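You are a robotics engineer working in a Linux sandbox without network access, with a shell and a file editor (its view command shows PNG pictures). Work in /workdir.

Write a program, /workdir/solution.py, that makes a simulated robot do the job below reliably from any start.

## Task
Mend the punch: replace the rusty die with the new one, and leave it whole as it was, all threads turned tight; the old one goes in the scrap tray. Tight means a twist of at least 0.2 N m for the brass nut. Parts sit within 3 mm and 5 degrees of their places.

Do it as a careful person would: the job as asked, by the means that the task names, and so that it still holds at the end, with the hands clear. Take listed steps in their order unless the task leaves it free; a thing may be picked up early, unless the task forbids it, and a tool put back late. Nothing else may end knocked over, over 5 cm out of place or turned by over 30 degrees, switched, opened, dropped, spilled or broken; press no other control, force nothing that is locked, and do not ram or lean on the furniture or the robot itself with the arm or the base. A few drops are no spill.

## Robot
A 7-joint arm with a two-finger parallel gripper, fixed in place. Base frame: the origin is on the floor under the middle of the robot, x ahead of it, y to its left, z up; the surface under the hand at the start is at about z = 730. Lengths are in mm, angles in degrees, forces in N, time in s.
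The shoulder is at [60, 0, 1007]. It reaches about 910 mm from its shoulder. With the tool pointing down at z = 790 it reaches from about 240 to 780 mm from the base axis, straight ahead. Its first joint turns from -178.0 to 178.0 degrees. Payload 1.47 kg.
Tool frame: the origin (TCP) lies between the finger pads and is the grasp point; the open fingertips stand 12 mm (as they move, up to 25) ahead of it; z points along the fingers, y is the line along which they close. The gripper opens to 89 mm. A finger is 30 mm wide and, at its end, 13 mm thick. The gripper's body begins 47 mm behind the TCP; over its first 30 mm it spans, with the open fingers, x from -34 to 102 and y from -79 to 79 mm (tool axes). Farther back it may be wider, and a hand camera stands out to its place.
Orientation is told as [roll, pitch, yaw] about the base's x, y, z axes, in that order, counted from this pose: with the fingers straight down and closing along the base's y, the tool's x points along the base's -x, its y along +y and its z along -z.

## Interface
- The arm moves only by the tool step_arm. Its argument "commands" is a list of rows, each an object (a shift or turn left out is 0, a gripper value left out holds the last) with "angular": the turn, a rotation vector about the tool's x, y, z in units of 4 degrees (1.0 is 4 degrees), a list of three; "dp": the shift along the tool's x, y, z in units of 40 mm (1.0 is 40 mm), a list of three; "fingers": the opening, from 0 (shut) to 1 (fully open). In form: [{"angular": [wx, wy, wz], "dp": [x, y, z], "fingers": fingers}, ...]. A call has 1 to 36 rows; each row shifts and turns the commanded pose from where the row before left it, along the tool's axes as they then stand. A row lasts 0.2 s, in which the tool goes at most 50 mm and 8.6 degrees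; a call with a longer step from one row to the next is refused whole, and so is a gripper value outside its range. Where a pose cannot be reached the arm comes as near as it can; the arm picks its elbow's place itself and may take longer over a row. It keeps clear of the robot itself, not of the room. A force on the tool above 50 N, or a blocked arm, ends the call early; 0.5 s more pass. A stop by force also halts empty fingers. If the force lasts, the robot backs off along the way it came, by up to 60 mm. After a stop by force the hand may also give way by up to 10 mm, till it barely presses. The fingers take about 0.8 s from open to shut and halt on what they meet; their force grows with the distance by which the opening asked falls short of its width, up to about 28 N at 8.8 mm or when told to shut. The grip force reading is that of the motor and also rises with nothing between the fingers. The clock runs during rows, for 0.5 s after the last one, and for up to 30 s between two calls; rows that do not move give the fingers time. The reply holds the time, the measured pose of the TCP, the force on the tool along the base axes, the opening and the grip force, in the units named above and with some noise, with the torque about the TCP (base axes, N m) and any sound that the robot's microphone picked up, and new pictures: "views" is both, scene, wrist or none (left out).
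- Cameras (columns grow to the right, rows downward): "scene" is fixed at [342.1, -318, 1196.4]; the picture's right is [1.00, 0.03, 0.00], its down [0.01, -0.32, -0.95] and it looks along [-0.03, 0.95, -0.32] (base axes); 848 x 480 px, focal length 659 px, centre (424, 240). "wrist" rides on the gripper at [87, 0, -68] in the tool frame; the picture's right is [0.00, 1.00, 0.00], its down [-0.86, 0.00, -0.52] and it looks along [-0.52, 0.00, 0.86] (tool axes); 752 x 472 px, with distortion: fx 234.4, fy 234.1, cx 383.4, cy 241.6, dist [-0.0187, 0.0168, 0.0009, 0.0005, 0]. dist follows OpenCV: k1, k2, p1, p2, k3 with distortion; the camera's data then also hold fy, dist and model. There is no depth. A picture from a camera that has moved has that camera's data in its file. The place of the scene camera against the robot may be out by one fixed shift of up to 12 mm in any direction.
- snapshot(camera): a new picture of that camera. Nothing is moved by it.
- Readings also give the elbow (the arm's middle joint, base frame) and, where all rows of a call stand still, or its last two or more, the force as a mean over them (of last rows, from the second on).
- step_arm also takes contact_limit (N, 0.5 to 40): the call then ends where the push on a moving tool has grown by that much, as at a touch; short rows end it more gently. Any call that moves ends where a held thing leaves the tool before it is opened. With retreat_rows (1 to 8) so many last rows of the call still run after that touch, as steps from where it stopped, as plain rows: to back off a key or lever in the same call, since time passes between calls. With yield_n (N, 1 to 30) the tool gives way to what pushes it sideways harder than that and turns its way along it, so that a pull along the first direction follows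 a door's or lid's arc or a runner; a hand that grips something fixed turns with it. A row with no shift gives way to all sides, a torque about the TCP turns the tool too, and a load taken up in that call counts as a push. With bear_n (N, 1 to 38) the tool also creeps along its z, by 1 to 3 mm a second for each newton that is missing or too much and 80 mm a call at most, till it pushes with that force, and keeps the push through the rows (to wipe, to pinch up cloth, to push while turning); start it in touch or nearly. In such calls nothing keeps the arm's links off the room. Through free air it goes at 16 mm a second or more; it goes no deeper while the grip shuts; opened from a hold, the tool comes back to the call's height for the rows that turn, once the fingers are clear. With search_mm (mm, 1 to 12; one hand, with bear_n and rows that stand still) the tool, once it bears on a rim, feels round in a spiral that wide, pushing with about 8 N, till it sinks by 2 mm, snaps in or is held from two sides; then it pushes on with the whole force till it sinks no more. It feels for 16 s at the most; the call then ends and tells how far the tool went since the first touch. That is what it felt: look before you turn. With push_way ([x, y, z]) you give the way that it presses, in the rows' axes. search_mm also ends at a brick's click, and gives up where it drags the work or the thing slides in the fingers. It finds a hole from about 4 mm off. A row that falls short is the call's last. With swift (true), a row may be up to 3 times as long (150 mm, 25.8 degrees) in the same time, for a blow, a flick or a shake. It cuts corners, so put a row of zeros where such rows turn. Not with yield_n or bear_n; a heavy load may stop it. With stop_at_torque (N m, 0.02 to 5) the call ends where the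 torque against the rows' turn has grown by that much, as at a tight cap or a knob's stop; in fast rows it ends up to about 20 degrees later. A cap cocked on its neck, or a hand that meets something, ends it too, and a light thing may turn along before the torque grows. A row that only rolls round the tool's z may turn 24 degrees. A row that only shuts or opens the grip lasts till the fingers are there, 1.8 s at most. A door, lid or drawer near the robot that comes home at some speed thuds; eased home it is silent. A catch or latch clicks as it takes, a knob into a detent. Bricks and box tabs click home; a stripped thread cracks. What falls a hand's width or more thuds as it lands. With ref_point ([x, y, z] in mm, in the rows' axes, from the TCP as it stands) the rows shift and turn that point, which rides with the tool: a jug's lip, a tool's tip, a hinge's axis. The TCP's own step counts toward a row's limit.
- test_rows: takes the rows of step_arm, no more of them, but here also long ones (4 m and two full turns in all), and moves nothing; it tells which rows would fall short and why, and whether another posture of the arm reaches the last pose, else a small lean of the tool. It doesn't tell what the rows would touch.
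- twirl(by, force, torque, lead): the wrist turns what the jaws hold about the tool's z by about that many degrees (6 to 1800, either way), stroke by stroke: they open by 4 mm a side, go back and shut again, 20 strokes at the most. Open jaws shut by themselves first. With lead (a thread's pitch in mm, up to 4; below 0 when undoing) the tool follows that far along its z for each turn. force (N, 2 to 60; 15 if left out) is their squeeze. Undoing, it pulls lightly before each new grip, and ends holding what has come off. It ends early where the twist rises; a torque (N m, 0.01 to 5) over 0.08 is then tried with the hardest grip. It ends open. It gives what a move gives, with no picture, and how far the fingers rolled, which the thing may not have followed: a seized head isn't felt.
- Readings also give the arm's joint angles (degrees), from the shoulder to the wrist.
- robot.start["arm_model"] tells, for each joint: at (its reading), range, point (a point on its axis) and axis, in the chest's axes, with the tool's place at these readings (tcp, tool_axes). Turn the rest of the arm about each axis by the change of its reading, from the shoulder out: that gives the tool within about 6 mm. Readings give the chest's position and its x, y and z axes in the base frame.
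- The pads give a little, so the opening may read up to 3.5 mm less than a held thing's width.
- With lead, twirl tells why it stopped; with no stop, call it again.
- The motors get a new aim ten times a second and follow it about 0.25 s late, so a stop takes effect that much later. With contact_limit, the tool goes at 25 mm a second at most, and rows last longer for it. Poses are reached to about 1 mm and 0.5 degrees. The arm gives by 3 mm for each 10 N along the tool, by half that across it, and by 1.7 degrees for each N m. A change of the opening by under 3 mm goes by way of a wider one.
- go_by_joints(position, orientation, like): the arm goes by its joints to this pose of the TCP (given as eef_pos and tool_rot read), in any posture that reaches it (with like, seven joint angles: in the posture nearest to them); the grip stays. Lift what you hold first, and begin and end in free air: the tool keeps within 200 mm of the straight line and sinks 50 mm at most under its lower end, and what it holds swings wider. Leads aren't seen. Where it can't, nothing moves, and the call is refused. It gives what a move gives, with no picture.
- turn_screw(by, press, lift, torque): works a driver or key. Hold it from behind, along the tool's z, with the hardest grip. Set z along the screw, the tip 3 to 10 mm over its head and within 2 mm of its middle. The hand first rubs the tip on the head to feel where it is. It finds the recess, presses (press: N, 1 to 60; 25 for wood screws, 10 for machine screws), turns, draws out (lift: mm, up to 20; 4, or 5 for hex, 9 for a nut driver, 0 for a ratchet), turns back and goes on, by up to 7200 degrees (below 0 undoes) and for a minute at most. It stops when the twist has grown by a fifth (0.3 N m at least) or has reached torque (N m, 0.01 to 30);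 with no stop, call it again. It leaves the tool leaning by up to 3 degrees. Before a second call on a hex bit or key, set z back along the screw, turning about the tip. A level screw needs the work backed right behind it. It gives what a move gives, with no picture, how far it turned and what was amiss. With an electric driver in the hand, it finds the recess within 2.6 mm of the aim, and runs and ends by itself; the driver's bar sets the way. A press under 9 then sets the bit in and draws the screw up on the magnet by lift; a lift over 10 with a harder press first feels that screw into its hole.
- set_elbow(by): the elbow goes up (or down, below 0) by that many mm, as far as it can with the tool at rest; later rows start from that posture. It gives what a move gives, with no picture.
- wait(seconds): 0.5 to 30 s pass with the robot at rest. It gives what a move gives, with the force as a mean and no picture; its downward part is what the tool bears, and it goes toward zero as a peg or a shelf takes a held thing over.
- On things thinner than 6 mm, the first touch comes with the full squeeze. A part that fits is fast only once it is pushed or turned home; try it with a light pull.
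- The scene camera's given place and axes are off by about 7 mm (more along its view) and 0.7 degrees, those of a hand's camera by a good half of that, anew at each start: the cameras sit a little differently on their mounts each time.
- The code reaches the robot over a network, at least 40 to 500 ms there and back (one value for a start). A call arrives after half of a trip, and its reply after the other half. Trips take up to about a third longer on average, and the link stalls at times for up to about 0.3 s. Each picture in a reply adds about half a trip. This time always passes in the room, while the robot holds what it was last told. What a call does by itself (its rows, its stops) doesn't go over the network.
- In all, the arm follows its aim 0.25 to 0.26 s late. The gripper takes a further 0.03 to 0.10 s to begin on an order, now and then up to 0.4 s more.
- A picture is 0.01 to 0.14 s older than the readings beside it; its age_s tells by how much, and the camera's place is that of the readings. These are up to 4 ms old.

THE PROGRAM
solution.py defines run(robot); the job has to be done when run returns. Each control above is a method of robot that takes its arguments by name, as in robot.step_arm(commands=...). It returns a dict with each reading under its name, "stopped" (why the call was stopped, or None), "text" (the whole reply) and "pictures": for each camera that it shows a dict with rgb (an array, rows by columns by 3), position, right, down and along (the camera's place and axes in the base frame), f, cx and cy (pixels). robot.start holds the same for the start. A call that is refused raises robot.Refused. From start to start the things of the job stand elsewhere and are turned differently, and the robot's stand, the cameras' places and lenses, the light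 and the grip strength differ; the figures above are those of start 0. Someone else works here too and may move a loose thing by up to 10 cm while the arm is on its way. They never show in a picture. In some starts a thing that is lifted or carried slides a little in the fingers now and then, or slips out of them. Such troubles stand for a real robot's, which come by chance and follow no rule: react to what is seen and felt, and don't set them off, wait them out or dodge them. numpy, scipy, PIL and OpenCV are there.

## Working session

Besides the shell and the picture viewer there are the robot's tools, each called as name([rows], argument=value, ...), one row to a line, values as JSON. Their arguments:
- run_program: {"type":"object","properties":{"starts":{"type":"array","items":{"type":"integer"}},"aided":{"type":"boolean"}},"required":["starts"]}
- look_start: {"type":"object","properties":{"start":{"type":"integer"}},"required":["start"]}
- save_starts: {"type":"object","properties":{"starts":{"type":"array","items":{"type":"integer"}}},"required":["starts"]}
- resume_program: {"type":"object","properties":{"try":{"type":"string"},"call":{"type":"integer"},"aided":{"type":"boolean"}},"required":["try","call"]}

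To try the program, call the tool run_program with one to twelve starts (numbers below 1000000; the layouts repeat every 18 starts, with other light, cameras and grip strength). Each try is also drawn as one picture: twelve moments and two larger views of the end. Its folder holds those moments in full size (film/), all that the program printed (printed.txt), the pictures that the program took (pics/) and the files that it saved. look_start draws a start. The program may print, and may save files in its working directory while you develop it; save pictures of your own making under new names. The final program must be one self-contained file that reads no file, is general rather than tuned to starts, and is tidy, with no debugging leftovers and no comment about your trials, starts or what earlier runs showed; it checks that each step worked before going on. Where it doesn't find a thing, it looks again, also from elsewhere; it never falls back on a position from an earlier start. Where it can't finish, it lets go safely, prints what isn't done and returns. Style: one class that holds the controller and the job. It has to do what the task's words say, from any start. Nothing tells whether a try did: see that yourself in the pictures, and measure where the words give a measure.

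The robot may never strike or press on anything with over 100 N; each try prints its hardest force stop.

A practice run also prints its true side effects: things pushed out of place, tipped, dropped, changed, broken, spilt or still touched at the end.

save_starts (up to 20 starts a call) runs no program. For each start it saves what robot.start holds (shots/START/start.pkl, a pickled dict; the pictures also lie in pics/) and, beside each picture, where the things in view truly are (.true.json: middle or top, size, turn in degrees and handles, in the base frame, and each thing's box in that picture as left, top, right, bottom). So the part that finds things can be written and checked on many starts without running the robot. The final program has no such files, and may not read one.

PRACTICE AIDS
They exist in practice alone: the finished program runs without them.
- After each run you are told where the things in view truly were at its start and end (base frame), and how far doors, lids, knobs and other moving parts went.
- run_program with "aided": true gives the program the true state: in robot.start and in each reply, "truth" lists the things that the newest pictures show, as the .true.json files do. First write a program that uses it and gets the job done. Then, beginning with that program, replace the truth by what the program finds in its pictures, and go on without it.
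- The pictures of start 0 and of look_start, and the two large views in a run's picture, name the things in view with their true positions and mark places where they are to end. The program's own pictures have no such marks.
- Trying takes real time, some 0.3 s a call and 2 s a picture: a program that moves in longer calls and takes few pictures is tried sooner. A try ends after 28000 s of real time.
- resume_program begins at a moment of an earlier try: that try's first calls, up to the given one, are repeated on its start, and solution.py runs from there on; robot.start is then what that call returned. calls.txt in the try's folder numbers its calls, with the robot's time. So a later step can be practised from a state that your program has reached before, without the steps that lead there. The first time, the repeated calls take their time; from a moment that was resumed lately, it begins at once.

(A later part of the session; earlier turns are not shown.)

```bash
cd /workdir && sed -n 421,900p p2.py; cat dev.py mk.py lg.py
```

```text
    def set_down(self, goal, floor):
        """Lower the held part from above the goal onto a floor at this height, and let go."""
        goal = self.within_reach(goal)
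        goal = lifted(goal, floor - apply(goal, self.low_points())[:, 2].min())
        self.move(lifted(goal, self.hand[2, 3] - goal[2, 3]))
        if self.lower(lifted(goal, -5), 3) > 12:
            self.rise(15)
            raise InterruptedError(f'something is in the way of the {self.held.name}')
        part = self.held
        self.let_go(self.opening + 12)
        part.place = lifted(self.on_bench(part.place), floor - self.bench)
        self.rise(32)

    def park(self):
        spot = self.free_spot()
        try:
            self.set_down(self.hover(spot, 20), self.bench)
        except InterruptedError:
            if self.held:
                self.wood &= norm(self.map_points() - spot[:3, 3], axis=-1) > 30
            raise

    def scrap(self):
        """Lay the held part into the tray and see that it lies there."""
        part, tray = self.held, self.tray

        def hand_for():
            return self.easiest([tray.place @ level(z=6, yaw=turn) @ inv(self.hold)
                                 for turn in range(0, 360, 90)], self.opening + 30)

        self.approach(tray, hand_for, 70)
        self.measure_hold()
        self.set_down(hand_for(), self.bench + 4)
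        self.set_fingers(89)
        self.rise(30)
        found = self.detect(self.look(), part, tray.place[:3, 3], 60, (4,))
        if found.score < 0.6 or not inside(box(45, 35), (inv(tray.place) @ found.place)[:2, 3]):
            raise InterruptedError(f'the {part.name} is not seen in the tray')
        part.place = found.place

    def enter(self, place, entry):
        """Hold the part just above the height at which it meets its guides."""
        part = self.held
        goal = self.hover(place, entry + 8)
        offset = self.hold[:3, 3] + UP * part.shape.grip
        if norm(lean_of(self.hold)) > 6 or abs(offset[0]) > 5 or not -5 < offset[2] < 2:
            self.park()
            raise InterruptedError(f'the {part.name} needs a better grip')
        self.settle(lifted(goal, entry + 2.5))
        return goal

    def push_home(self, goal, force, slack):
        """Go down the guides, feeling for them where the part catches."""
        short = self.lower(lifted(goal, -2), force) - 2
        for _ in range(2):
            if short < slack:
                return
            self.send([{}] * 3, bear_n=force, search_mm=3)
            short = self.hand[2, 3] - goal[2, 3]
            if short >= slack:
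                short = self.lower(lifted(self.hand, -short - 2), force) - 2
        if short >= slack:
            self.lift_clear()
            raise InterruptedError(f'the {self.held.name} does not go in')

    def insert(self, entry):
        """Put the held part in its place in the punch and see that it lies there."""
        part = self.held
        self.push_home(self.enter(part.home, entry), 7, 2)
        self.let_go(self.opening + 12)
        self.rise(40)
        self.set_fingers(89)
        found = resting_fit(self.look(), part.shape, [part.home])
        error = inv(part.home) @ found.place
        part.place = found.place
        if found.score < 0.6 or norm(error[:3, 3]) > 2.6 or norm(rotation_of(error)) > 4:
            raise InterruptedError(f'the {part.name} does not lie in its place')

    def transfer(self, part, deliver, *arguments):
        """Take a part and deliver it, starting over after each mishap."""
        for _ in range(7):
            try:
                if not self.held:
                    self.pick(part)
                return deliver(*arguments)
            except InterruptedError as mishap:
                self.recover(mishap)
        raise RuntimeError(f'the {part.name} could not be put in its place')

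    def recover(self, mishap):
        print(f'Trying again: {mishap}.')
        if not self.held:
            self.set_fingers(self.opening + 10)
            self.rise(30)

    # ------------------------------------------------------------------------ the nuts

    def centre_on(self, nut, rise=0.0):
        """The level hand pose at a nut on its post, turned as the hand is now."""
        return level(*nut.home[:2, 3], nut.home[2, 3] + NUT.grip + rise, yaw_of(self.hand))

    def wind(self, wrist):
        """Roll the hand until the wrist joint is near this angle."""
        self.send(self.roll_rows(self.wrist_angle - wrist, 23))

    def regrip(self, nut, wrist, rise=0.0):
        self.let_go(NUT_OPENING)
        self.wind(wrist)
        self.move(self.centre_on(nut, rise))
        self.set_fingers(0)
        if self.opening < NUT.width - 4:
            raise InterruptedError('the nut is no longer on its post')

    def braced_stroke(self, nut, press):
        """Undo a nut that slips in the fingers.

        With the hand tilted and one fingertip pressed on the head beside the nut, that finger
        bears on the knurl harder than the gripper alone can squeeze.
        """
        side = np.sign((inv(self.punch) @ nut.home)[0, 3])
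        pivot = {'ref_point': [0, 0, 18]}

        def axes():
            along = -side * level(yaw=yaw_of(self.hand))[:3, 0]
            return np.array([along, np.cross(UP, along), UP])

        def step(shift, turn):
            to_hand = self.hand[:3, :3].T @ axes().T
            return self.row(to_hand @ shift, to_hand @ turn)

        start = level(*self.centre_on(nut, 2)[:3, 3], yaw_of(self.punch) - 95)
        self.move(start)
        self.settle(start)
        self.send([step((0, 0, 0), (-3, 4, 0)), {'fingers': 0}, {}], **pivot)
        for count in range(20):
            force = axes() @ self.state['force']
            offset = axes() @ (apply(self.hand, -18 * UP) - nut.home[:3, 3])
            along = 0.3 * (force[0] - 0.7 * press) if 4 <= count <= 6 else 0.9 * (3 - offset[0])
            shift = along, 0.15 * force[1], np.clip(0.35 * (force[2] - press), -5, 5)
            if not self.send([step(shift, (0, 0, 5 * (count >= 6)))], **pivot):
                break
        self.relax()
        self.set_fingers(NUT_OPENING)
        self.relax()
        self.move(self.centre_on(nut, 2))

    def relax(self):
        """Give way until nothing pushes on the hand."""
        for _ in range(5):
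            if norm(self.state['force']) < 3:
                break
            self.send([self.row(self.hand[:3, :3].T @ self.state['force'] / 3)])

    def loosen(self, nut):
        for press in (0, 20, 24, 28, 28):
            if press:
                self.braced_stroke(nut, press)
            else:
                self.regrip(nut, 110)
                self.send(self.roll_rows(75, 5))
            self.regrip(nut, max(self.wrist_angle, -60))
            if self.send(self.roll_rows(42, 6), stop_at_torque=0.14):
                return
            self.set_fingers(NUT_OPENING)
        raise RuntimeError('a nut is too tight for the fingers')

    def take_off(self, nut):
        """Unscrew a nut and leave it on the bench."""
        self.set_fingers(NUT_OPENING)
        self.travel(self.centre_on(nut, 25))
        self.settle(self.centre_on(nut, 17))
        if self.lower(self.centre_on(nut), 5) > 4:
            raise RuntimeError('the fingers do not pass over a nut')
        self.loosen(nut)
        lead = PITCH * STROKE / 360
        try:
            for count in range(14):
                self.regrip(nut, 145, lead * min(count, 7))
                self.send(self.roll_rows(STROKE, 23, lead))
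                if count >= 5 and self.rise(8, 5):
                    break
            else:
                raise RuntimeError('a nut does not come off')
            nut.place = self.hand @ level(z=-NUT.grip)
            self.close_on(nut)
            self.lift_clear()
        except InterruptedError as mishap:
            self.recover(mishap)
        self.transfer(nut, self.park)

    def screw_on(self):
        """Start the held nut on its post and turn it down until it is tight."""
        nut, lead = self.held, PITCH * STROKE / 360
        self.travel(self.centre_on(nut, 25))
        self.wind(-145)
        place = level(*nut.home[:3, 3], yaw_of(self.hand @ self.hold))
        self.push_home(lifted(self.enter(place, 14), 9), 4, 2.5)
        self.let_go(NUT_OPENING)
        for count in range(14):
            self.regrip(nut, -145, max(9 - lead * count, 0))
            if not self.send(self.roll_rows(-STROKE, 23, -lead - 1), stop_at_torque=0.14):
                break
        for k in range(3):
            self.regrip(nut, -60)
            for i in range(8):
                self.send(self.roll_rows(-6, 6)+[{}]*2)
        self.set_fingers(NUT_OPENING)
        nut.place = nut.home
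        self.rise(30)

    # ------------------------------------------------------------------------ the whole job

    def prepare(self):
        views = self.survey()
        self.add('punch', BASE, np.eye(4))
        self.rusty = self.add('rusty die', RUSTY_DIE, level(z=22))
        self.pad = self.add('pad', PAD, level(z=40))
        self.head = self.add('head', HEAD, level(z=43))
        self.nuts = [self.add('nut', NUT, level(u, 0, 66)) for u in POSTS]
        self.die = self.add('new die', NEW_DIE, level(z=22), present=False)
        self.tray = self.add('scrap tray', TRAY)
        for part in (self.die, self.tray):
            for view in views:
                found = self.detect(view, part, self.punch[:3, 3], 420)
                if found.score > 0.82:
                    part.place = found.place
                    break
            else:
                part.place = self.search(part)
        self.map_bench(views)

    def steps(self):
        return [('finding the parts', self.prepare),
                 ('taking off the first nut', lambda: self.take_off(self.nuts[0])),
                 ('taking off the second nut', lambda: self.take_off(self.nuts[1])),
                 ('taking off the head', lambda: self.transfer(self.head, self.park)),
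                 ('taking off the pad', lambda: self.transfer(self.pad, self.park)),
                 ('scrapping the rusty die', lambda: self.transfer(self.rusty, self.scrap)),
                 ('fitting the new die', lambda: self.transfer(self.die, self.insert, 9)),
                 ('fitting the pad', lambda: self.transfer(self.pad, self.insert, 40)),
                 ('fitting the head', lambda: self.transfer(self.head, self.insert, 26)),
                 ('fitting the first nut', lambda: self.transfer(self.nuts[0], self.screw_on)),
                 ('fitting the second nut', lambda: self.transfer(self.nuts[1], self.screw_on))]

    def run(self):
        steps = self.steps()
        for number, (_, step) in enumerate(steps):
            try:
                step()
            except (RuntimeError, self.robot.Refused) as problem:
                print(f'Stopped: {problem}. Not done: {", ".join(name for name, _ in steps[number:])}.')
                return
        print('The punch has its new die, and the rusty one is in the scrap tray.')


def run(robot):
    PunchRepair(robot).run()


# ======== development logging (not part of the final program) ========
import pickle, sys, traceback, time
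LOG=open('log.txt','w'); SHOTS=[]; CALLS=[0]; SNAP={}
def _ps(T): return 'None' if T is None else '(%.1f,%.1f,%.1f|%.1f,t%.1f)'%(*T[:3,3],yaw_of(T),norm(lean_of(T)))
def _rel(job,T): return _ps(T if job.punch is None or T is None else inv(job.punch)@T)
def log(*a): print(*a,file=LOG,flush=True)
def _stack(): return '.'.join([f.name for f in traceback.extract_stack() if hasattr(PunchRepair,f.name) and f.name not in('run','send','follow','transfer','move','steps')][-3:])
class Spy:
    def __init__(s,r): s.r=r; s.start=r.start; s.Refused=r.Refused; s.job=None
    def step_arm(s,**k):
        o=s.r.step_arm(**k); CALLS[0]+=1; j=s.job; j.state=o
        log('#%d'%CALLS[0],o['clock'],_stack(),'n%d'%len(k['commands']),_rel(j,j.hand),'F',*o.get('mean force',o['force']),'Tz',o['torque'][2],'w',o['gripper_width'],'q7',round(o['joint angles'][6]),('STOP '+o['stopped'].split('; the comm')[0][:110].replace('stopped in ','').replace('the force on the tool changed by as much as was asked','touch')) if o['stopped'] else '',*[x[:200] for x in o['text'].split('\n') if x.startswith(('sound','heard','search','felt','it ')) or 'microphone' in x])
        if 'wrist' in (o.get('pictures') or {}):
            p=dict(o['pictures']['wrist']); SHOTS.append({'tag':'%d %s'%(CALLS[0],_stack()),'cam':'wrist','pic':p,'truth':o.get('truth'),'eef_pos':o['eef_pos'],'tool_rot':o['tool_rot'],'w':o['gripper_width'],'mount':j.mount,'punch':j.punch,'hold':j.hold if j.held else None})
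            log('  PIC',len(SHOTS)-1,*[t['name'].replace('punch ','').replace('stripper ','').replace('brass ','')+_rel(j,level(*t['centre'][:2],t.get('foot_top_z',t['centre'][2:])[0],t['yaw'])).replace('t0.0','t%s'%t.get('tilt')) for t in o.get('truth') or [] if 'centre' in t and t['name'] not in('leaflet',) and norm(np.array(t['centre'][:2])-o['eef_pos'][:2])<30])
        return o
    def __getattr__(s,n): return getattr(s.r,n)
def _wrap(name,fmt):
    f=getattr(PunchRepair,name)
    def g(self,*a,**k):
        o=f(self,*a,**k); log('  >',name,fmt(self,a,o)); return o
    setattr(PunchRepair,name,g)
_wrap('survey',lambda j,a,o:(_ps(j.punch),np.round([*j.mount[:3,3],*rotation_of(j.mount)],2).tolist()))
_wrap('detect',lambda j,a,o:(a[1].name,a[4:],_rel(j,o.place),round(float(o.score),2)))
_wrap('measure_hold',lambda j,a,o:(_ps(j.hold),_rel(j,j.hand@j.hold)))
_wrap('approach',lambda j,a,o:(a[0].name,_rel(j,a[0].place)))
_wrap('free_spot',lambda j,a,o:_rel(j,o))
_wrap('recover',lambda j,a,o:str(a[0]))
for _n in ('resting_fit','fit'):
    def _mk(f,n):
        def g(*a,**k):
            o=f(*a,**k); c=sys._getframe(1).f_code.co_name
            if c in ('approach','insert','measure_hold','survey','inspect','check'): log('  >',n,c,_rel(JOB[0],o.place),round(float(o.score),2))
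            return o
        return g
    globals()[_n]=_mk(globals()[_n],_n)
JOB=[None]
STATES={}; RESUME=None
#RESUME
_SH=dict(BASE=BASE,NUT=NUT,HEAD=HEAD,PAD=PAD,NEW_DIE=NEW_DIE,RUSTY_DIE=RUSTY_DIE,TRAY=TRAY)
def _save(j,k):
    for t in j.things: t.key=[n for n,v in _SH.items() if v is t.shape][0]
    STATES[k]=(CALLS[0],pickle.dumps({a:b for a,b in vars(j).items() if a not in('robot','state')})); log('== step',k,'at call',CALLS[0])
def run(robot):
    s=Spy(robot); first=0
    if RESUME:
        import base64,zlib
        first,CALLS[0],blob=pickle.loads(zlib.decompress(base64.b64decode(RESUME)))
        j=PunchRepair.__new__(PunchRepair); j.__dict__.update(pickle.loads(blob)); j.robot=s; j.state=robot.start
        for t in j.things: t.shape=_SH[t.key]
    else: j=PunchRepair(s)
    s.job=JOB[0]=j; st=j.steps()
    PunchRepair.steps=lambda self:[(n,(lambda k=k,f=f:(_save(j,k),f()))) for k,(n,f) in enumerate(st) if k>=first]
    try: j.run()
    except Exception: traceback.print_exc(file=sys.stdout)
    finally:
        for x in SHOTS: x['pic']['rgb']=cv2.imencode('.png',x['pic']['rgb'])[1]
        pickle.dump(SHOTS,open('shots.pkl','wb')); pickle.dump(STATES,open('states.pkl','wb'))
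        if hasattr(j,'clutter'): cv2.imwrite('map.png',np.dstack([j.wood*255,np.clip(j.clutter-730,0,255),(j.height_at(j.map_points(),0)-730)*2.8]).astype(np.uint8))
import sys,pickle,base64,zlib,ast
d=open('dev.py').read()
if len(sys.argv)>2:
    k=int(sys.argv[2]); c,b=pickle.load(open(f'runs/{sys.argv[1]}/states.pkl','rb'))[k]; print('resume at call',c)
    d=d.replace('#RESUME','RESUME=%r'%base64.b64encode(zlib.compress(pickle.dumps((k,c,b)))))
s=open('p1.py').read()+open('p2.py').read()+('' if sys.argv[1:]==['final'] else d); ast.parse(s); open('solution.py','w').write(s)
import sys,re
run=sys.argv[1]; a,b=int(sys.argv[2]),int(sys.argv[3]); pat=sys.argv[4] if len(sys.argv)>4 else '.'; W=int(sys.argv[5]) if len(sys.argv)>5 else 170
n=0
for l in open(f'runs/{run}/log.txt'):
    m=re.match(r'#(\d+)',l)
    if m: n=int(m.group(1))
    if a<=n<=b and re.search(pat,l): print(re.sub(r'\.0(?=[ ,|)])','',l.rstrip()).replace(',t0)',')')[:W])
```

```bash
cd /workdir && ls runs | tail; python lg.py 023_start4 284 400 . 200; cat runs/023_start4/printed.txt; ls runs/023_start4
```

```text
021_start2
021_start4
021_start6
021_start7
021_start8
021_start9
022_start1
022_start9
023_start3
023_start4
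#284 600.4 insert.look n1 (-1.2,-0.2,115.5|0.1,t0.2) F 0.07 0.16 -0.17 Tz -0.01 w 88.8 q7 -36
  PIC 24 die(0.3,-0.1,22|-0) pad(0.3,1.3,40|-0) head(0.3,-0.1,43|-0)
  > resting_fit insert (-0.2,-0.3,43|0.2) 0.89
== step 9 at call 284
#285 602.2 pick.set_fingers n1 (-1.2,-0.2,115.5|0.1,t0.2) F 0.2 -0.11 -0.01 Tz 0.02 w 88.8 q7 -36
#286 606.8 pick.approach.travel n16 (152.8,1.2,67.1|90.2,t0.1) F -1 0 -0.7 Tz -0.03 w 88.8 q7 -132
#287 607.9 pick.approach.look n1 (152.9,1.1,67.3|90.1,t0.1) F -0.1 -0.2 -0.1 Tz 0.02 w 88.8 q7 -132
  PIC 25 nut(148.8,1.2,0|-55)
  > resting_fit approach (149.1,0.9,0|179.9) 0.95
  > approach ('nut', '(149.1,0.9,0|179.9)')
#288 609.9 pick.set_fingers n1 (152.9,1.1,67.2|90.1,t0.1) F 0.35 0.07 0.25 Tz -0.03 w 41.1 q7 -132
#289 611.8 pick.settle n1 (148.3,1.5,44.7|90.1,t0.1) F -0.2 -0.5 0.2 Tz -0.03 w 41.1 q7 -129
#290 613 pick.settle n1 (150,0.6,45.8|90,t0.4) F -0.3 -1.4 -0.2 Tz 0.02 w 41.1 q7 -129
#291 614 pick.settle n1 (148.3,0.5,46|90.1,t0.4) F 0.5 -0.2 0.2 Tz -0.02 w 41.1 q7 -129
#292 615.1 pick.settle n1 (148.3,1.3,44.6|90.1,t0.1) F -0.2 0.3 -0.2 Tz 0 w 41.1 q7 -128
#293 617.1 pick.lower n5 (148.6,-0,28.1|90.1,t0.2) F 0.2 0.1 -0.6 Tz -0.02 w 41.1 q7 -127
#294 618.8 pick.close_on.set_fingers n2 (149,-0,28.1|90,t0.2) F -0.18 0 0 Tz 0.01 w 26.6 q7 -127
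#295 620.4 pick.lift_clear.rise n3 (148.8,-0.2,40.1|90.1,t0.2) F -0.5 1 0.6 Tz 0 w 26.6 q7 -128
#296 625 screw_on.travel n17 (-50.4,1.8,126.2|90,t0.2) F -0.04 0.11 -0.67 Tz -0.01 w 26.6 q7 -115
#297 626.3 screw_on.wind n2 (-50.7,0.1,126.6|119.5,t0.2) F -0.5 0.4 -1.1 Tz 0.01 w 26.6 q7 -142
#298 627.9 enter.hover.travel n3 (-48.4,0.1,126.2|119.3,t0.4) F -0.1 0.3 -0.6 Tz 0.01 w 26.6 q7 -142
#299 629 hover.measure_hold.look n1 (-48.4,0.2,126.1|119.3,t0.4) F -0.27 0.05 -0.31 Tz -0.01 w 26.6 q7 -142
  PIC 26 nut(-49.2,1.3,98|-25)
  > fit measure_hold (-49.5,1.3,98|119.3,t0.5) 0.96
  > measure_hold ('(1.3,0.3,-28.1|0,t0.2)', '(-49.5,1.3,98|119.3,t0.5)')
#300 630.9 screw_on.enter.settle n1 (-49.6,-1.6,109.7|119.8,t0.4) F -0.7 0.8 -0.5 Tz -0.04 w 26.6 q7 -142
#301 632 screw_on.enter.settle n1 (-49.4,-1.9,110.7|119.3,t0.4) F 0 1 0.3 Tz -0.03 w 26.6 q7 -141
#302 633.2 screw_on.enter.settle n1 (-49.5,0.3,110.6|119.6,t0.1) F 0.9 0.3 -0.5 Tz 0 w 26.6 q7 -142
#303 634.4 screw_on.enter.settle n1 (-49.3,-2.3,110.4|119.6,t0.1) F 0.5 0.4 -0.5 Tz -0.01 w 26.6 q7 -142
#304 635.9 screw_on.push_home.lower n3 (-48.5,-0.6,102.5|119.6,t0.1) F 0.4 0 -0.1 Tz 0 w 26.6 q7 -141
#305 637.3 screw_on.let_go.set_fingers n1 (-48.4,-0.1,102|119.7,t0.1) F -0.48 -0.14 -0.23 Tz 0.04 w 34.9 q7 -142
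#306 638.4 regrip.let_go.set_fingers n1 (-48.4,-0.2,102|119.7,t0.1) F 0.11 -0.36 0.13 Tz -0.03 w 34.9 q7 -142
#307 639.4 screw_on.regrip.wind n1 (-48.4,-0.1,101.9|123,t0.1) F 0 0 0.6 Tz -0.02 w 34.9 q7 -145
#308 640.6 screw_on.regrip n1 (-49.7,0,102|123,t0.1) F 0.3 -0.5 0.2 Tz 0 w 34.9 q7 -144
#309 642.3 screw_on.regrip.set_fingers n2 (-49.6,-0.2,102.1|123,t0.3) F -0.02 0.15 -0.01 Tz 0.02 w 26.5 q7 -145
#310 646 screw_on n13 (-49.3,0.6,100.8|-165.4,t0.1) F 0.1 -0.2 2.9 Tz 0.03 w 26.5 q7 120
#311 647.3 regrip.let_go.set_fingers n1 (-50.3,0.4,100|-164.9,t0.1) F 0.1 0.12 0.37 Tz -0.01 w 34.8 q7 120
#312 650.7 screw_on.regrip.wind n12 (-49.7,0.4,100.5|100,t0.1) F 0.6 0.3 0.1 Tz 0.01 w 34.8 q7 -123
#313 651.7 screw_on.regrip n1 (-49.8,0.3,100.4|99.7,t0.1) F 0.1 -0.5 0.3 Tz 0 w 34.8 q7 -123
#314 653.4 screw_on.regrip.set_fingers n2 (-49.9,0.2,100.5|99.7,t0.1) F -0.29 0.19 0.14 Tz 0.01 w 26.9 q7 -123
#315 656.9 screw_on n13 (-49.5,0.3,99.5|171.5,t0.2) F -1 -0.8 1.9 Tz 0.01 w 26.9 q7 141
#316 658.2 regrip.let_go.set_fingers n1 (-50,0.8,98.8|171.7,t0.3) F -0.09 -0.4 0.55 Tz -0.01 w 34.8 q7 141
#317 661.7 screw_on.regrip.wind n13 (-51.1,0.5,98.2|98.3,t0.1) F 0.2 0.2 0.7 Tz 0.01 w 34.8 q7 -122
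#318 662.9 screw_on.regrip n1 (-49,0.6,99.8|97.9,t0.1) F -0.2 0.3 0.4 Tz -0.03 w 34.8 q7 -121
#319 664.5 screw_on.regrip.set_fingers n2 (-49.8,0.6,100.4|98) F -0.74 1.96 -0.05 Tz -0.01 w 26.9 q7 -121
#320 668.2 screw_on n13 (-50,0.5,99.2|169.6,t0.1) F 1.2 1.3 4.8 Tz 0.05 w 26.9 q7 143
#321 669.9 regrip.let_go.set_fingers n1 (-49.9,0.4,99.1|169.4,t0.1) F 0.13 0.53 -0.06 Tz 0 w 34.7 q7 143
#322 673.4 screw_on.regrip.wind n13 (-49.2,-0.4,96.7|98.7,t0.1) F -0.8 0 0 Tz 0 w 34.7 q7 -122
#323 674.5 screw_on.regrip n1 (-50.3,0.1,100.3|98.4,t0.1) F 1 0.1 0.4 Tz -0.04 w 34.7 q7 -122
#324 676.2 screw_on.regrip.set_fingers n2 (-49.8,0.1,99.8|98.4,t0.1) F 0.63 -1.11 0.47 Tz -0.01 w 26.8 q7 -122
#325 679.8 screw_on n13 (-49.7,0.4,98.5|170) F 0.8 -5.7 5.2 Tz 0.04 w 26.8 q7 143
#326 681.9 regrip.let_go.set_fingers n1 (-49.7,0.4,98.6|169.9) F 0.02 -0.16 0.23 Tz -0.02 w 35 q7 143
#327 685.5 screw_on.regrip.wind n13 (-50.3,0.5,96.8|98.6,t0.1) F -0.9 0.4 0.6 Tz -0.01 w 35 q7 -122
#328 686.6 screw_on.regrip n1 (-49.9,0.5,96.9|98.4,t0.1) F 0.4 0.1 0.9 Tz 0.01 w 35 q7 -122
#329 688.4 screw_on.regrip.set_fingers n2 (-49.9,0.6,96.9|98.4,t0.1) F -0.1 0.26 0.09 Tz -0.02 w 26 q7 -122
#330 691.9 screw_on n13 (-50,0.2,96|170.2,t0.1) F 2.4 1.2 0.1 Tz 0.06 w 26 q7 143
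#331 693.1 regrip.let_go.set_fingers n1 (-50.1,-1.1,94.7|170.7,t0.2) F 0.39 0.61 0.23 Tz 0 w 35.1 q7 143
#332 696.7 screw_on.regrip.wind n13 (-49.5,0.4,95.8|98.5,t0.3) F -0.4 0.7 -0.1 Tz -0.03 w 35.1 q7 -122
#333 697.9 screw_on.regrip n1 (-49.7,-0.1,96.4|98.3,t0.4) F 0.8 0.1 0.4 Tz -0.01 w 35.1 q7 -121
#334 699.5 screw_on.regrip.set_fingers n2 (-49.7,-0.2,96.3|98.3,t0.4) F 0.23 -0.36 0.24 Tz 0.04 w 26.8 q7 -121
#335 703.1 screw_on n13 (-49.5,0.1,95.1|170.1,t0.2) F 1.4 -0.6 2.2 Tz -0.05 w 26.8 q7 143
#336 704.4 regrip.let_go.set_fingers n1 (-50.2,-0.8,93|170.2,t0.2) F 0.12 -0.19 0.45 Tz 0.01 w 34.7 q7 143
#337 707.9 screw_on.regrip.wind n13 (-50.6,-0.3,93.6|98.7,t0.4) F -0.3 0.6 0.5 Tz 0.02 w 34.7 q7 -121
#338 709.1 screw_on.regrip n1 (-48.3,0.2,94.6|98.3,t0.3) F -0.7 0.3 -0.3 Tz 0.02 w 34.7 q7 -122
#339 710.9 screw_on.regrip.set_fingers n2 (-49.5,-0.7,94.4|98.4,t0.1) F -1.3 1.41 -0.22 Tz 0.01 w 27 q7 -121
#340 714.5 screw_on n13 (-48.7,0.1,93.1|170.3,t0.1) F 1.1 0.3 -0.8 Tz -0.01 w 26.5 q7 142
#341 715.8 regrip.let_go.set_fingers n1 (-50.3,-1.2,92.9|170.8,t0.1) F 0.27 0.09 -0.02 Tz 0 w 35.1 q7 142
#342 719.5 screw_on.regrip.wind n13 (-49.4,-0.2,92.7|98,t0.3) F -0.2 -0.6 0.2 Tz 0 w 35.1 q7 -121
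#343 720.6 screw_on.regrip n1 (-49.7,-1.3,93.2|97.8,t0.1) F -0.3 -0.5 0 Tz 0.01 w 35.1 q7 -121
#344 722.2 screw_on.regrip.set_fingers n2 (-49.6,-1.1,93.4|97.8,t0.1) F 0.65 -0.58 0.45 Tz -0.01 w 26.9 q7 -121
#345 726.2 screw_on n13 (-48.9,0.9,92.3|-151.8,t0.2) F 1 0.2 0.5 Tz -0.05 w 26.9 q7 108 STOP row 12: the torque grew by the amount asked
#346 727.6 regrip.let_go.set_fingers n1 (-48.9,0.9,92.3|-151.4,t0.2) F 0.12 0.14 -0.11 Tz 0.02 w 34.4 q7 107
#347 730.1 screw_on.regrip.wind n8 (-48,1.1,92.6|16,t0.2) F 0 0.1 0.1 Tz 0 w 34.4 q7 -46
#348 731.3 screw_on.regrip n1 (-50.9,-0.1,93.8|16,t0.2) F -0.1 0.4 0.1 Tz 0.02 w 34.4 q7 -46
#349 732.9 screw_on.regrip.set_fingers n2 (-50.9,-0.1,93.6|16,t0.2) F 0.04 0.28 0.03 Tz 0.05 w 26.5 q7 -46
#350 734.4 screw_on n3 (-50.8,0,93.6|10.1,t0.2) F 0.57 0.39 0 Tz -0.04 w 26.5 q7 -40
#351 735.9 screw_on n3 (-50.8,0.1,93.6|3.9,t0.2) F 1.76 -0.54 2.47 Tz 0.02 w 26.5 q7 -35
#352 737.4 screw_on n3 (-50.8,0.3,93.6|-2.2,t0.1) F 2.58 0.34 0.91 Tz 0.03 w 26.5 q7 -30
#353 739 screw_on n3 (-50.9,0.4,93.5|-8.2,t0.1) F 3.03 2 0.35 Tz 0.04 w 26.5 q7 -24
#354 740.6 screw_on n3 (-50.8,0.4,93.5|-14.1,t0.1) F 2.83 -1.07 3.32 Tz 0 w 26.5 q7 -19
#355 742.2 screw_on n3 (-50.8,0.6,93.5|-20.2,t0.2) F 3.09 2.39 0.12 Tz 0.03 w 26.5 q7 -13
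#356 743.7 screw_on n3 (-50.6,0.9,93.4|-26.1,t0.3) F 3.06 2.68 0.32 Tz 0.05 w 26.5 q7 -8
#357 745.2 screw_on n3 (-50.6,0.9,93.4|-31.9,t0.4) F 2.58 2.91 0.04 Tz 0.05 w 26.5 q7 -2
#358 747 regrip.let_go.set_fingers n1 (-50.6,0.8,93.3|-31.9,t0.4) F 0.34 0.29 -0.04 Tz 0.01 w 34.9 q7 -2
#359 748.7 screw_on.regrip.wind n3 (-50.3,-0.6,93.7|25.5,t0.1) F -0.5 0.2 -0.4 Tz 0 w 34.9 q7 -55
#360 749.9 screw_on.regrip n1 (-49.4,0.5,93.4|25.3,t0.1) F 0.2 0.4 -0.3 Tz -0.01 w 34.9 q7 -55
#361 751.7 screw_on.regrip.set_fingers n2 (-49.6,0.2,92.4|25.3,t0.1) F -0.16 0.16 0.41 Tz -0.01 w 26.4 q7 -55
#362 753.2 screw_on n3 (-49.5,0.1,92.3|19.5,t0.1) F 1.14 -0.1 0.04 Tz 0.04 w 26.4 q7 -49
#363 754.8 screw_on n3 (-49.7,0.1,92.2|13.4,t0.2) F 2.55 1.49 -0.09 Tz 0.05 w 26.4 q7 -44
#364 756.4 screw_on n3 (-49.9,0.1,92.2|7.4,t0.1) F 2.55 -1.55 -0.08 Tz 0.03 w 26.4 q7 -38
#365 757.9 screw_on n3 (-49.9,0.1,92.2|1.7) F 0.95 -2.19 -0.14 Tz 0.05 w 26.4 q7 -33
#366 759.4 screw_on n3 (-49.9,0.1,92.2|-4.5,t0.1) F 1.4 -2.67 -0.07 Tz 0.03 w 26.4 q7 -28
#367 760.9 screw_on n3 (-50,0.1,92.1|-10.7,t0.1) F 2.44 -2.15 0.04 Tz 0.04 w 26.4 q7 -22
#368 762.4 screw_on n3 (-50.1,0.1,92.1|-16.6,t0.1) F 2.73 -2.84 0.23 Tz 0.07 w 26.2 q7 -16
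#369 763.9 screw_on n3 (-50.2,0.1,92|-22.7,t0.2) F 3.44 -2.9 -0.32 Tz 0.05 w 26.2 q7 -11
#370 765.6 regrip.let_go.set_fingers n1 (-50.1,0.2,92.2|-22.7,t0.2) F 0.4 0.02 -0.2 Tz -0.01 w 35.4 q7 -11
#371 767.1 screw_on.regrip.wind n3 (-50.9,0.4,92.9|27.1,t0.2) F 0.1 -0.9 -0.2 Tz 0 w 35.4 q7 -56
#372 768.2 screw_on.regrip n1 (-50.3,-0.1,94|26.8,t0.2) F 0.5 1.1 -0.2 Tz 0.03 w 35.4 q7 -56
#373 769.9 screw_on.regrip.set_fingers n2 (-50.3,0.2,94.1|26.8,t0.2) F 0.06 0.23 0.35 Tz 0.02 w 26.8 q7 -56
#374 771.4 screw_on n3 (-50.3,0.2,94.1|20.9,t0.2) F 0.77 -0.1 0.24 Tz 0.04 w 26.8 q7 -51
#375 773 screw_on n3 (-50.4,0.3,94|14.9,t0.2) F -0.26 0.3 0.25 Tz 0.04 w 26.8 q7 -45
#376 774.5 screw_on n3 (-50.4,0.3,94|8.7,t0.2) F 0.03 0.46 0 Tz 0.05 w 26.8 q7 -40
#377 776.1 screw_on n3 (-50.3,0.4,94|2.8,t0.2) F -1.52 0.36 -0.25 Tz 0.03 w 26.8 q7 -34
#378 777.5 screw_on n3 (-50.4,0.4,94|-3.4,t0.2) F -1.06 2.44 1.55 Tz 0.04 w 26.8 q7 -28
#379 779 screw_on n3 (-50.4,0.4,93.9|-9.2,t0.1) F -0.73 2.71 1.3 Tz 0.1 w 26.8 q7 -23
#380 780.6 screw_on n3 (-50.3,0.5,93.9|-15.2,t0.4) F -0.71 3.36 2.22 Tz 0.11 w 26.8 q7 -18
#381 782.1 screw_on n3 (-50.2,0.6,93.9|-21.1,t0.4) F -1.1 3.06 1.53 Tz 0.08 w 26.8 q7 -12
#382 783.3 screw_on.set_fingers n1 (-49.3,-0.2,92.6|-21.2,t0.2) F -0.36 0.65 0.45 Tz 0 w 34.7 q7 -12
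#383 785.5 screw_on.rise n6 (-49.4,0.2,123.7|-21.2,t0.2) F 0.6 0.6 0 Tz -0.02 w 34.7 q7 -14
== step 10 at call 383
#384 787.2 pick.set_fingers n1 (-49.4,0.2,123.4|-21.2,t0.2) F -0.07 -0.37 -0.06 Tz -0.02 w 88.7 q7 -14
#385 791.9 pick.approach.travel n17 (150.5,-80.5,67.4|-30.1,t0.5) F -0.3 -0.1 0.5 Tz 0.01 w 88.7 q7 -29
#386 793 pick.approach.look n1 (150.3,-80.4,67.4|-30.1,t0.5) F 0.11 -0.11 0.15 Tz 0 w 88.7 q7 -29
  PIC 27 nut(149.5,-80.1,0|-27)
  > resting_fit approach (149.5,-80.1,0|179.8) 0.95
  > approach ('nut', '(149.5,-80.1,0|179.8)')
#387 795.3 pick.set_fingers n1 (150.4,-80.3,67.4|-30.1,t0.5) F -0.07 0.03 -0.18 Tz 0.01 w 40 q7 -29
#388 797.1 pick.settle n1 (151.2,-79.9,44.6|-30.1,t0.4) F 0.3 0.4 0.5 Tz 0.03 w 40 q7 -23
#389 798.2 pick.settle n1 (149.4,-80.2,44.9|-29.6,t0.1) F 0.1 0.2 -0.9 Tz 0.02 w 40 q7 -24
#390 800.2 pick.lower n5 (146.7,-81.1,27.8|-30,t0.1) F 0.3 0 0.4 Tz 0 w 40 q7 -20
#391 801.9 pick.close_on.set_fingers n2 (146.8,-81.1,28|-30,t0.1) F 0.03 0.11 0.18 Tz -0.02 w 26.9 q7 -20
#392 803.4 pick.lift_clear.rise n3 (145.9,-80.8,40.5|-30,t0.1) F -0.3 0.9 0.1 Tz -0.02 w 26.9 q7 -23
#393 807.1 screw_on.travel n13 (50.6,0.9,125.3|-30.1,t0.1) F -0.07 0.39 -0.19 Tz 0.01 w 26.9 q7 -16
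#394 809.3 screw_on.wind n6 (51,-0.3,125.3|98.7,t0.2) F -1.1 0.8 0 Tz 0.04 w 26.9 q7 -135
#395 810.8 enter.hover.travel n3 (52.1,-0.9,125.1|98.6,t0.1) F -1.3 0.4 -0.1 Tz 0.04 w 26.9 q7 -135
#396 811.9 hover.measure_hold.look n1 (52,-0.8,125.1|98.6,t0.2) F 0.17 0.63 -0.61 Tz -0.05 w 26.9 q7 -135
  PIC 28 nut(52,0.6,97|103)
  > fit measure_hold (51.6,0.7,97.1|98.6,t0.2) 0.97
  > measure_hold ('(1.7,0.3,-28|-0,t0.1)', '(51.6,0.7,97.1|98.6,t0.2)')
#397 814 screw_on.enter.settle n1 (49.9,-1.2,110|98.6,t0.5) F 0.2 0.3 -0.7 Tz 0.01 w 26.9 q7 -133
#398 815.1 screw_on.enter.settle n1 (50.3,-2.5,110.3|99.1,t0.3) F 0.5 0 -0.2 Tz 0 w 26.9 q7 -134
#399 816.3 screw_on.enter.settle n1 (50,-1.3,112.1|98.6,t0.2) F 0.3 0.9 -0.9 Tz -0.02 w 26.9 q7 -133
#400 817.3 screw_on.enter.settle n1 (51.3,-1.8,110.5|98.6,t0.2) F -0.2 -0.4 -1 Tz -0.02 w 26.9 q7 -133
The punch has its new die, and the rusty one is in the scrap tray.
calls.txt
film
film.png
log.txt
map.png
pics
printed.txt
shots.pkl
solution.py
states.pkl
```

```bash
cd /workdir && python lg.py 023_start4 0 75 . 200
```

```text
== step 0 at call 0
#1 4.5 prepare.survey n7 (2.3,3.3,230.9|90,t0.2) F 0.5 0.3 -0.1 Tz 0 w 88.7 q7 -141
#2 5.6 prepare.survey.look n1 (2.4,2.8,230.2|89.9,t0.2) F -0.09 -0.02 -0.04 Tz 0.03 w 88.7 q7 -141
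  PIC 0 pad(4.9,2.5,40|-0.1) head(4.9,2.5,43|-0.1) rusty die(4.9,2.5,22|-0.1)
#3 9.6 prepare.survey n12 (-72.1,-3.5,164|0.1,t0.3) F -0.1 0.8 0.1 Tz -0.01 w 88.7 q7 -48
#4 10.7 prepare.survey.look n1 (-72.1,-3.7,164|0.3,t0.3) F 0.05 0.25 0.02 Tz -0.02 w 88.7 q7 -48
  PIC 1 nut(-49,4.7,66|-0.2)
#5 13.3 prepare.survey n5 (90,-1.7,166.4|-0.3,t0.2) F 1 0.3 -0.4 Tz 0 w 88.7 q7 -61
#6 14.6 prepare.survey.look n1 (90.2,-1.5,165.7|-0.3,t0.3) F 0.01 0.04 0.18 Tz 0.02 w 88.7 q7 -61
  PIC 2
#7 18.5 prepare.survey n12 (0.2,-28.1,146.3|-90.1) F 0.5 -0.3 0.3 Tz -0.01 w 88.7 q7 37
#8 19.7 prepare.survey.look n1 (0.2,-28.4,146.2|-90.1,t0.1) F 0.03 -0.17 -0.18 Tz 0 w 88.7 q7 37
  PIC 3
#9 23.7 prepare.survey n12 (69.3,-0,165.8|-179.9,t0.2) F 0 -0.1 0.3 Tz -0.01 w 88.7 q7 117
#10 24.9 prepare.survey.look n1 (69.2,-0.2,165.6|-179.7,t0.2) F -0.37 0.01 -0.03 Tz -0.02 w 88.7 q7 117
  PIC 4 nut(51.4,4.4,66|-0.2)
#11 28 prepare.survey n4 (-87,3.6,164.9|179.8,t0.2) F 0.4 -0.4 0 Tz 0.01 w 88.7 q7 127
#12 29.9 prepare.survey.look n1 (-88.1,2.8,163.6|179.9,t0.2) F -0.14 0.01 -0.15 Tz 0.02 w 88.7 q7 127
  PIC 5
  > fit survey (0.8,3.9,0|-0.1) 0.92
  > survey ('(126.8,537.3,730|-45)', [-0.72, 2.58, 1.27, -0.14, -0.05, 0.13])
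  > detect ('new die', (), '(84,134,0|-164.9)', 0.98)
  > detect ('scrap tray', (), '(-251.1,110,0|-179.6)', 0.97)
== step 1 at call 12
#13 40.1 take_off.set_fingers n1 (-89,-1.2,163.8|-179.9,t0.4) F -0.08 -0.02 -0.11 Tz -0.01 w 34.8 q7 127
#14 42.5 take_off.travel n6 (-50.6,-3.1,118.9|180,t0.2) F -0.2 0 -0.4 Tz 0.02 w 34.8 q7 123
#15 43.8 take_off.settle n1 (-50.3,-0.1,109.9|180,t0.2) F 0.4 0.1 0 Tz -0.01 w 34.8 q7 123
#16 45.7 take_off.lower n5 (-51.6,1.1,93.1|180,t0.4) F -0.4 0.1 0.1 Tz 0.02 w 34.8 q7 123
#17 46.8 regrip.let_go.set_fingers n1 (-51.6,1.1,93.2|180,t0.4) F -0.44 -0.28 0.02 Tz -0.01 w 34.8 q7 123
#18 47.9 loosen.regrip.wind n1 (-50.6,0.5,93.9|-166.9,t0.4) F -0.1 0.1 0.5 Tz -0.01 w 34.8 q7 111
#19 49 take_off.loosen.regrip n1 (-50.6,0.4,92.3|-167,t0.2) F 0.7 0 0.4 Tz 0.02 w 34.8 q7 111
#20 50.7 loosen.regrip.set_fingers n2 (-50.4,0.5,92.4|-167,t0.2) F 0.13 0.13 -0.01 Tz -0.03 w 26.4 q7 111
#21 55.4 take_off.loosen n15 (-50,0.2,91.8|-92.7,t0.2) F -0.8 0.5 0 Tz -0.21 w 27.1 q7 42
#22 57.4 regrip.let_go.set_fingers n1 (-49.8,0.6,92.6|-92.2,t0.2) F -0.13 -0.21 -0.25 Tz -0.01 w 34.7 q7 42
#23 58.5 loosen.regrip.wind n1 (-49.8,0.6,92.6|-92.7,t0.2) F 1.2 0.2 -0.5 Tz -0.01 w 34.7 q7 42
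#24 59.6 take_off.loosen.regrip n1 (-51.6,0.7,93.5|-92.7,t0.3) F 0.3 -0.3 -0.1 Tz 0.03 w 34.7 q7 42
#25 61.1 loosen.regrip.set_fingers n2 (-49.8,0.7,93.4|-92.8,t0.2) F 0.79 -1.96 0.42 Tz -0.01 w 26.7 q7 42
#26 62.3 take_off.loosen n7 (-49.9,0.3,92.8|-91.5,t0.2) F 0.6 -0.1 0.6 Tz 0.16 w 26.7 q7 42 STOP row 2: the torque grew by the amount asked
#27 63.6 take_off.loosen.set_fingers n1 (-50.1,0.8,93.5|-91.9,t0.2) F -0.14 -0.15 -0.37 Tz -0.01 w 34.5 q7 42
#28 64.8 take_off.loosen.braced_stroke n1 (-50,-1.1,95.2|-95,t0.1) F 0.4 0.6 0.8 Tz 0.01 w 34.5 q7 45
#29 65.9 loosen.braced_stroke.settle n1 (-50,0.9,95.5|-95,t0.1) F 0.1 -0.6 1.1 Tz -0.01 w 34.5 q7 45
#30 67 loosen.braced_stroke.settle n1 (-49.9,-0.4,95.2|-95,t0.3) F -0.2 -0.6 -0.1 Tz 0.02 w 34.5 q7 44
#31 68.9 take_off.loosen.braced_stroke n3 (-48.9,-1.5,95.1|-95.1,t4.7) F 0.03 -0.41 0.13 Tz -0.01 w 27.3 q7 45
#32 70 take_off.loosen.braced_stroke n1 (-48.8,-1.6,95|-95.1,t4.9) F 2.6 -2.4 7.5 Tz 0.02 w 27.3 q7 45
#33 71.2 take_off.loosen.braced_stroke n1 (-48.9,-1.8,95|-95.1,t5.3) F 3.8 -2.3 12.2 Tz -0.13 w 27.3 q7 46
#34 72.3 take_off.loosen.braced_stroke n1 (-48.8,-2,94.9|-95.1,t5.9) F 4 1.9 13.9 Tz -0.14 w 27.3 q7 46
#35 73.4 take_off.loosen.braced_stroke n1 (-48.8,-2,94.7|-95.2,t6.2) F 5.6 5.2 15.2 Tz -0.11 w 27.3 q7 46
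#36 74.5 take_off.loosen.braced_stroke n1 (-48.9,-2,93|-94.7,t5.2) F -0.3 -4.8 19.4 Tz -0.01 w 27.3 q7 45
#37 75.8 take_off.loosen.braced_stroke n1 (-49,-1.8,92.8|-94.8,t4.8) F -1.7 -9.7 20.3 Tz -0.09 w 27.3 q7 45
#38 76.9 take_off.loosen.braced_stroke n1 (-48.9,-1.6,92.7|-90.6,t4.5) F -5.8 -8.6 20.8 Tz -0.52 w 27.3 q7 41
#39 78 take_off.loosen.braced_stroke n1 (-48.7,-2.4,92.6|-85.8,t4.5) F -5.7 -7.1 20.8 Tz -0.47 w 27.3 q7 36
#40 79.3 take_off.loosen.braced_stroke n1 (-48.5,-3.2,92.6|-80.5,t4.3) F -3.6 -5.6 19.7 Tz -0.4 w 26.8 q7 31
#41 80.7 take_off.loosen.braced_stroke n1 (-47.9,-4.2,92.3|-75.5,t4.3) F -5.3 -7 19.2 Tz -0.49 w 26.3 q7 26
#42 81.8 take_off.loosen.braced_stroke n1 (-47.4,-4.4,92.3|-70.9,t4.2) F -5.4 -11.5 20.7 Tz -0.66 w 26.3 q7 22
#43 82.8 take_off.loosen.braced_stroke n1 (-47,-4,92.5|-65.6,t4.1) F -5.3 -12 20.7 Tz -0.52 w 26.3 q7 16
#44 84 take_off.loosen.braced_stroke n1 (-46.7,-3.8,92.5|-60.8,t4.2) F -5.4 -13.3 21.3 Tz -0.52 w 26.3 q7 12
#45 85.2 take_off.loosen.braced_stroke n1 (-46.3,-3.6,92.4|-55.4,t4.1) F -4 -15.2 23.5 Tz -0.41 w 26.3 q7 6
#46 86.3 take_off.loosen.braced_stroke n1 (-46,-3.3,92.4|-50.5,t4) F -3.4 -17.3 22.2 Tz -0.35 w 26.3 q7 2
#47 87.4 take_off.loosen.braced_stroke n1 (-45.8,-2.9,92.7|-45.5,t3.9) F -2.4 -18.2 21.1 Tz -0.33 w 26.3 q7 -3
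#48 88.5 take_off.loosen.braced_stroke n1 (-45.5,-2.5,92.6|-40,t4) F -1.8 -20.8 20.8 Tz -0.18 w 26.3 q7 -8
#49 89.5 take_off.loosen.braced_stroke n1 (-45.3,-1.9,92.5|-35.1,t3.8) F 0 -22.3 19.2 Tz -0.15 w 26.3 q7 -13
#50 90.7 take_off.loosen.braced_stroke n1 (-45.3,-1.6,92.5|-30.3,t3.7) F 0.2 -23.1 21.8 Tz -0.19 w 26.3 q7 -18
#51 91.7 take_off.loosen.braced_stroke n1 (-45.3,-1.3,92.7|-25.3,t3.8) F 2.3 -22.6 19.8 Tz -0.18 w 26.3 q7 -23
#52 92.9 loosen.braced_stroke.relax n1 (-45.1,-1.5,92.7|-25.2,t4.3) F 0.7 4 2 Tz -0.23 w 26.3 q7 -23
#53 94 loosen.braced_stroke.relax n1 (-45.1,-1.5,92.7|-25.2,t4.3) F 1.4 -0.4 2.4 Tz -0.23 w 26.3 q7 -23
#54 95.3 loosen.braced_stroke.set_fingers n1 (-47.1,-3.5,92.7|-24.6,t5) F 0.4 -0.99 2.79 Tz -0.05 w 35.1 q7 -24
#55 96.5 loosen.braced_stroke.relax n1 (-46,-2.9,92.5|-24.6,t5.2) F -1.5 0.6 1.1 Tz 0.01 w 35.1 q7 -25
#56 97.7 take_off.loosen.braced_stroke n1 (-49.9,0,95.1|-24.7,t0.3) F -0.9 -0.3 1.1 Tz -0.01 w 35.1 q7 -20
#57 98.8 regrip.let_go.set_fingers n1 (-50,0.2,95.3|-24.7,t0.3) F 0.18 0.01 -0.35 Tz -0.02 w 35.1 q7 -20
#58 100 loosen.regrip.wind n1 (-50,0.2,95.3|-24.7,t0.3) F -0.1 -0.05 -0.11 Tz 0.01 w 35.1 q7 -20
#59 101.1 take_off.loosen.regrip n1 (-51.3,0.4,94.4|-24.7,t0.3) F 0.6 0.5 0.3 Tz 0 w 35.1 q7 -20
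#60 102.7 loosen.regrip.set_fingers n2 (-51,0.8,94.6|-24.6,t0.1) F 0.05 0.34 0.03 Tz -0.04 w 26.1 q7 -20
#61 105 take_off.loosen n7 (-51.1,0.1,94.7|17.4,t0.3) F -1.5 -1.5 4.6 Tz -0.03 w 26.1 q7 -59
#62 106.7 regrip.let_go.set_fingers n1 (-51,-0.1,94.5|17.4,t0.3) F -0.07 0.45 0.26 Tz 0 w 35.1 q7 -59
#63 109.5 take_off.regrip.wind n9 (-49.7,-0.4,92.9|173.4,t0.1) F 0.6 -0.1 -0.2 Tz 0 w 35.1 q7 130
#64 110.7 take_off.regrip n1 (-49.8,-0.3,93|173.6,t0.1) F -0.2 0.6 -0.2 Tz 0.03 w 35.1 q7 130
#65 112.4 take_off.regrip.set_fingers n2 (-50.3,0.5,93.3|173.6,t0.2) F 0.34 1.4 0.15 Tz -0.06 w 26.7 q7 131
#66 116 take_off n13 (-49.9,0.6,94.1|101.9,t0.2) F 2 0.9 -2.7 Tz -0.05 w 26.7 q7 -135
#67 117.2 regrip.let_go.set_fingers n1 (-51.1,-0.1,95.8|101.6,t0.2) F 0.65 -0.02 -1.53 Tz -0.02 w 34.4 q7 -135
#68 120.8 take_off.regrip.wind n13 (-50.9,0.9,95.9|-178.5,t0.1) F 0.1 -0.6 0.2 Tz -0.01 w 34.4 q7 123
#69 121.9 take_off.regrip n1 (-49.2,-1.2,93.2|-178.4,t0.2) F 0.5 0.9 -0.5 Tz -0.01 w 34.4 q7 123
#70 123.5 take_off.regrip.set_fingers n2 (-49,0.4,93.6|-178.4,t0.2) F 1.24 1.86 0.05 Tz -0.02 w 26.5 q7 123
#71 127.1 take_off n13 (-49.6,-0.1,94.6|109.8,t0.3) F 0.3 4.1 -1.9 Tz -0.03 w 26.2 q7 -143
#72 128.8 regrip.let_go.set_fingers n1 (-49.6,-0.2,94.6|110,t0.3) F -0.12 0.14 0.03 Tz 0.02 w 35 q7 -143
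#73 132.3 take_off.regrip.wind n13 (-49.4,-0.8,95.2|-179,t0.2) F -1.1 0.9 0 Tz -0.03 w 35 q7 123
#74 133.4 take_off.regrip n1 (-50.4,0.5,95.5|-178.9,t0.3) F -0.6 -0.7 -0.1 Tz 0.01 w 35 q7 124
#75 135.1 take_off.regrip.set_fingers n2 (-50.1,0.4,95.6|-178.9,t0.2) F -0.21 0.03 0.06 Tz -0.02 w 26.7 q7 124
```

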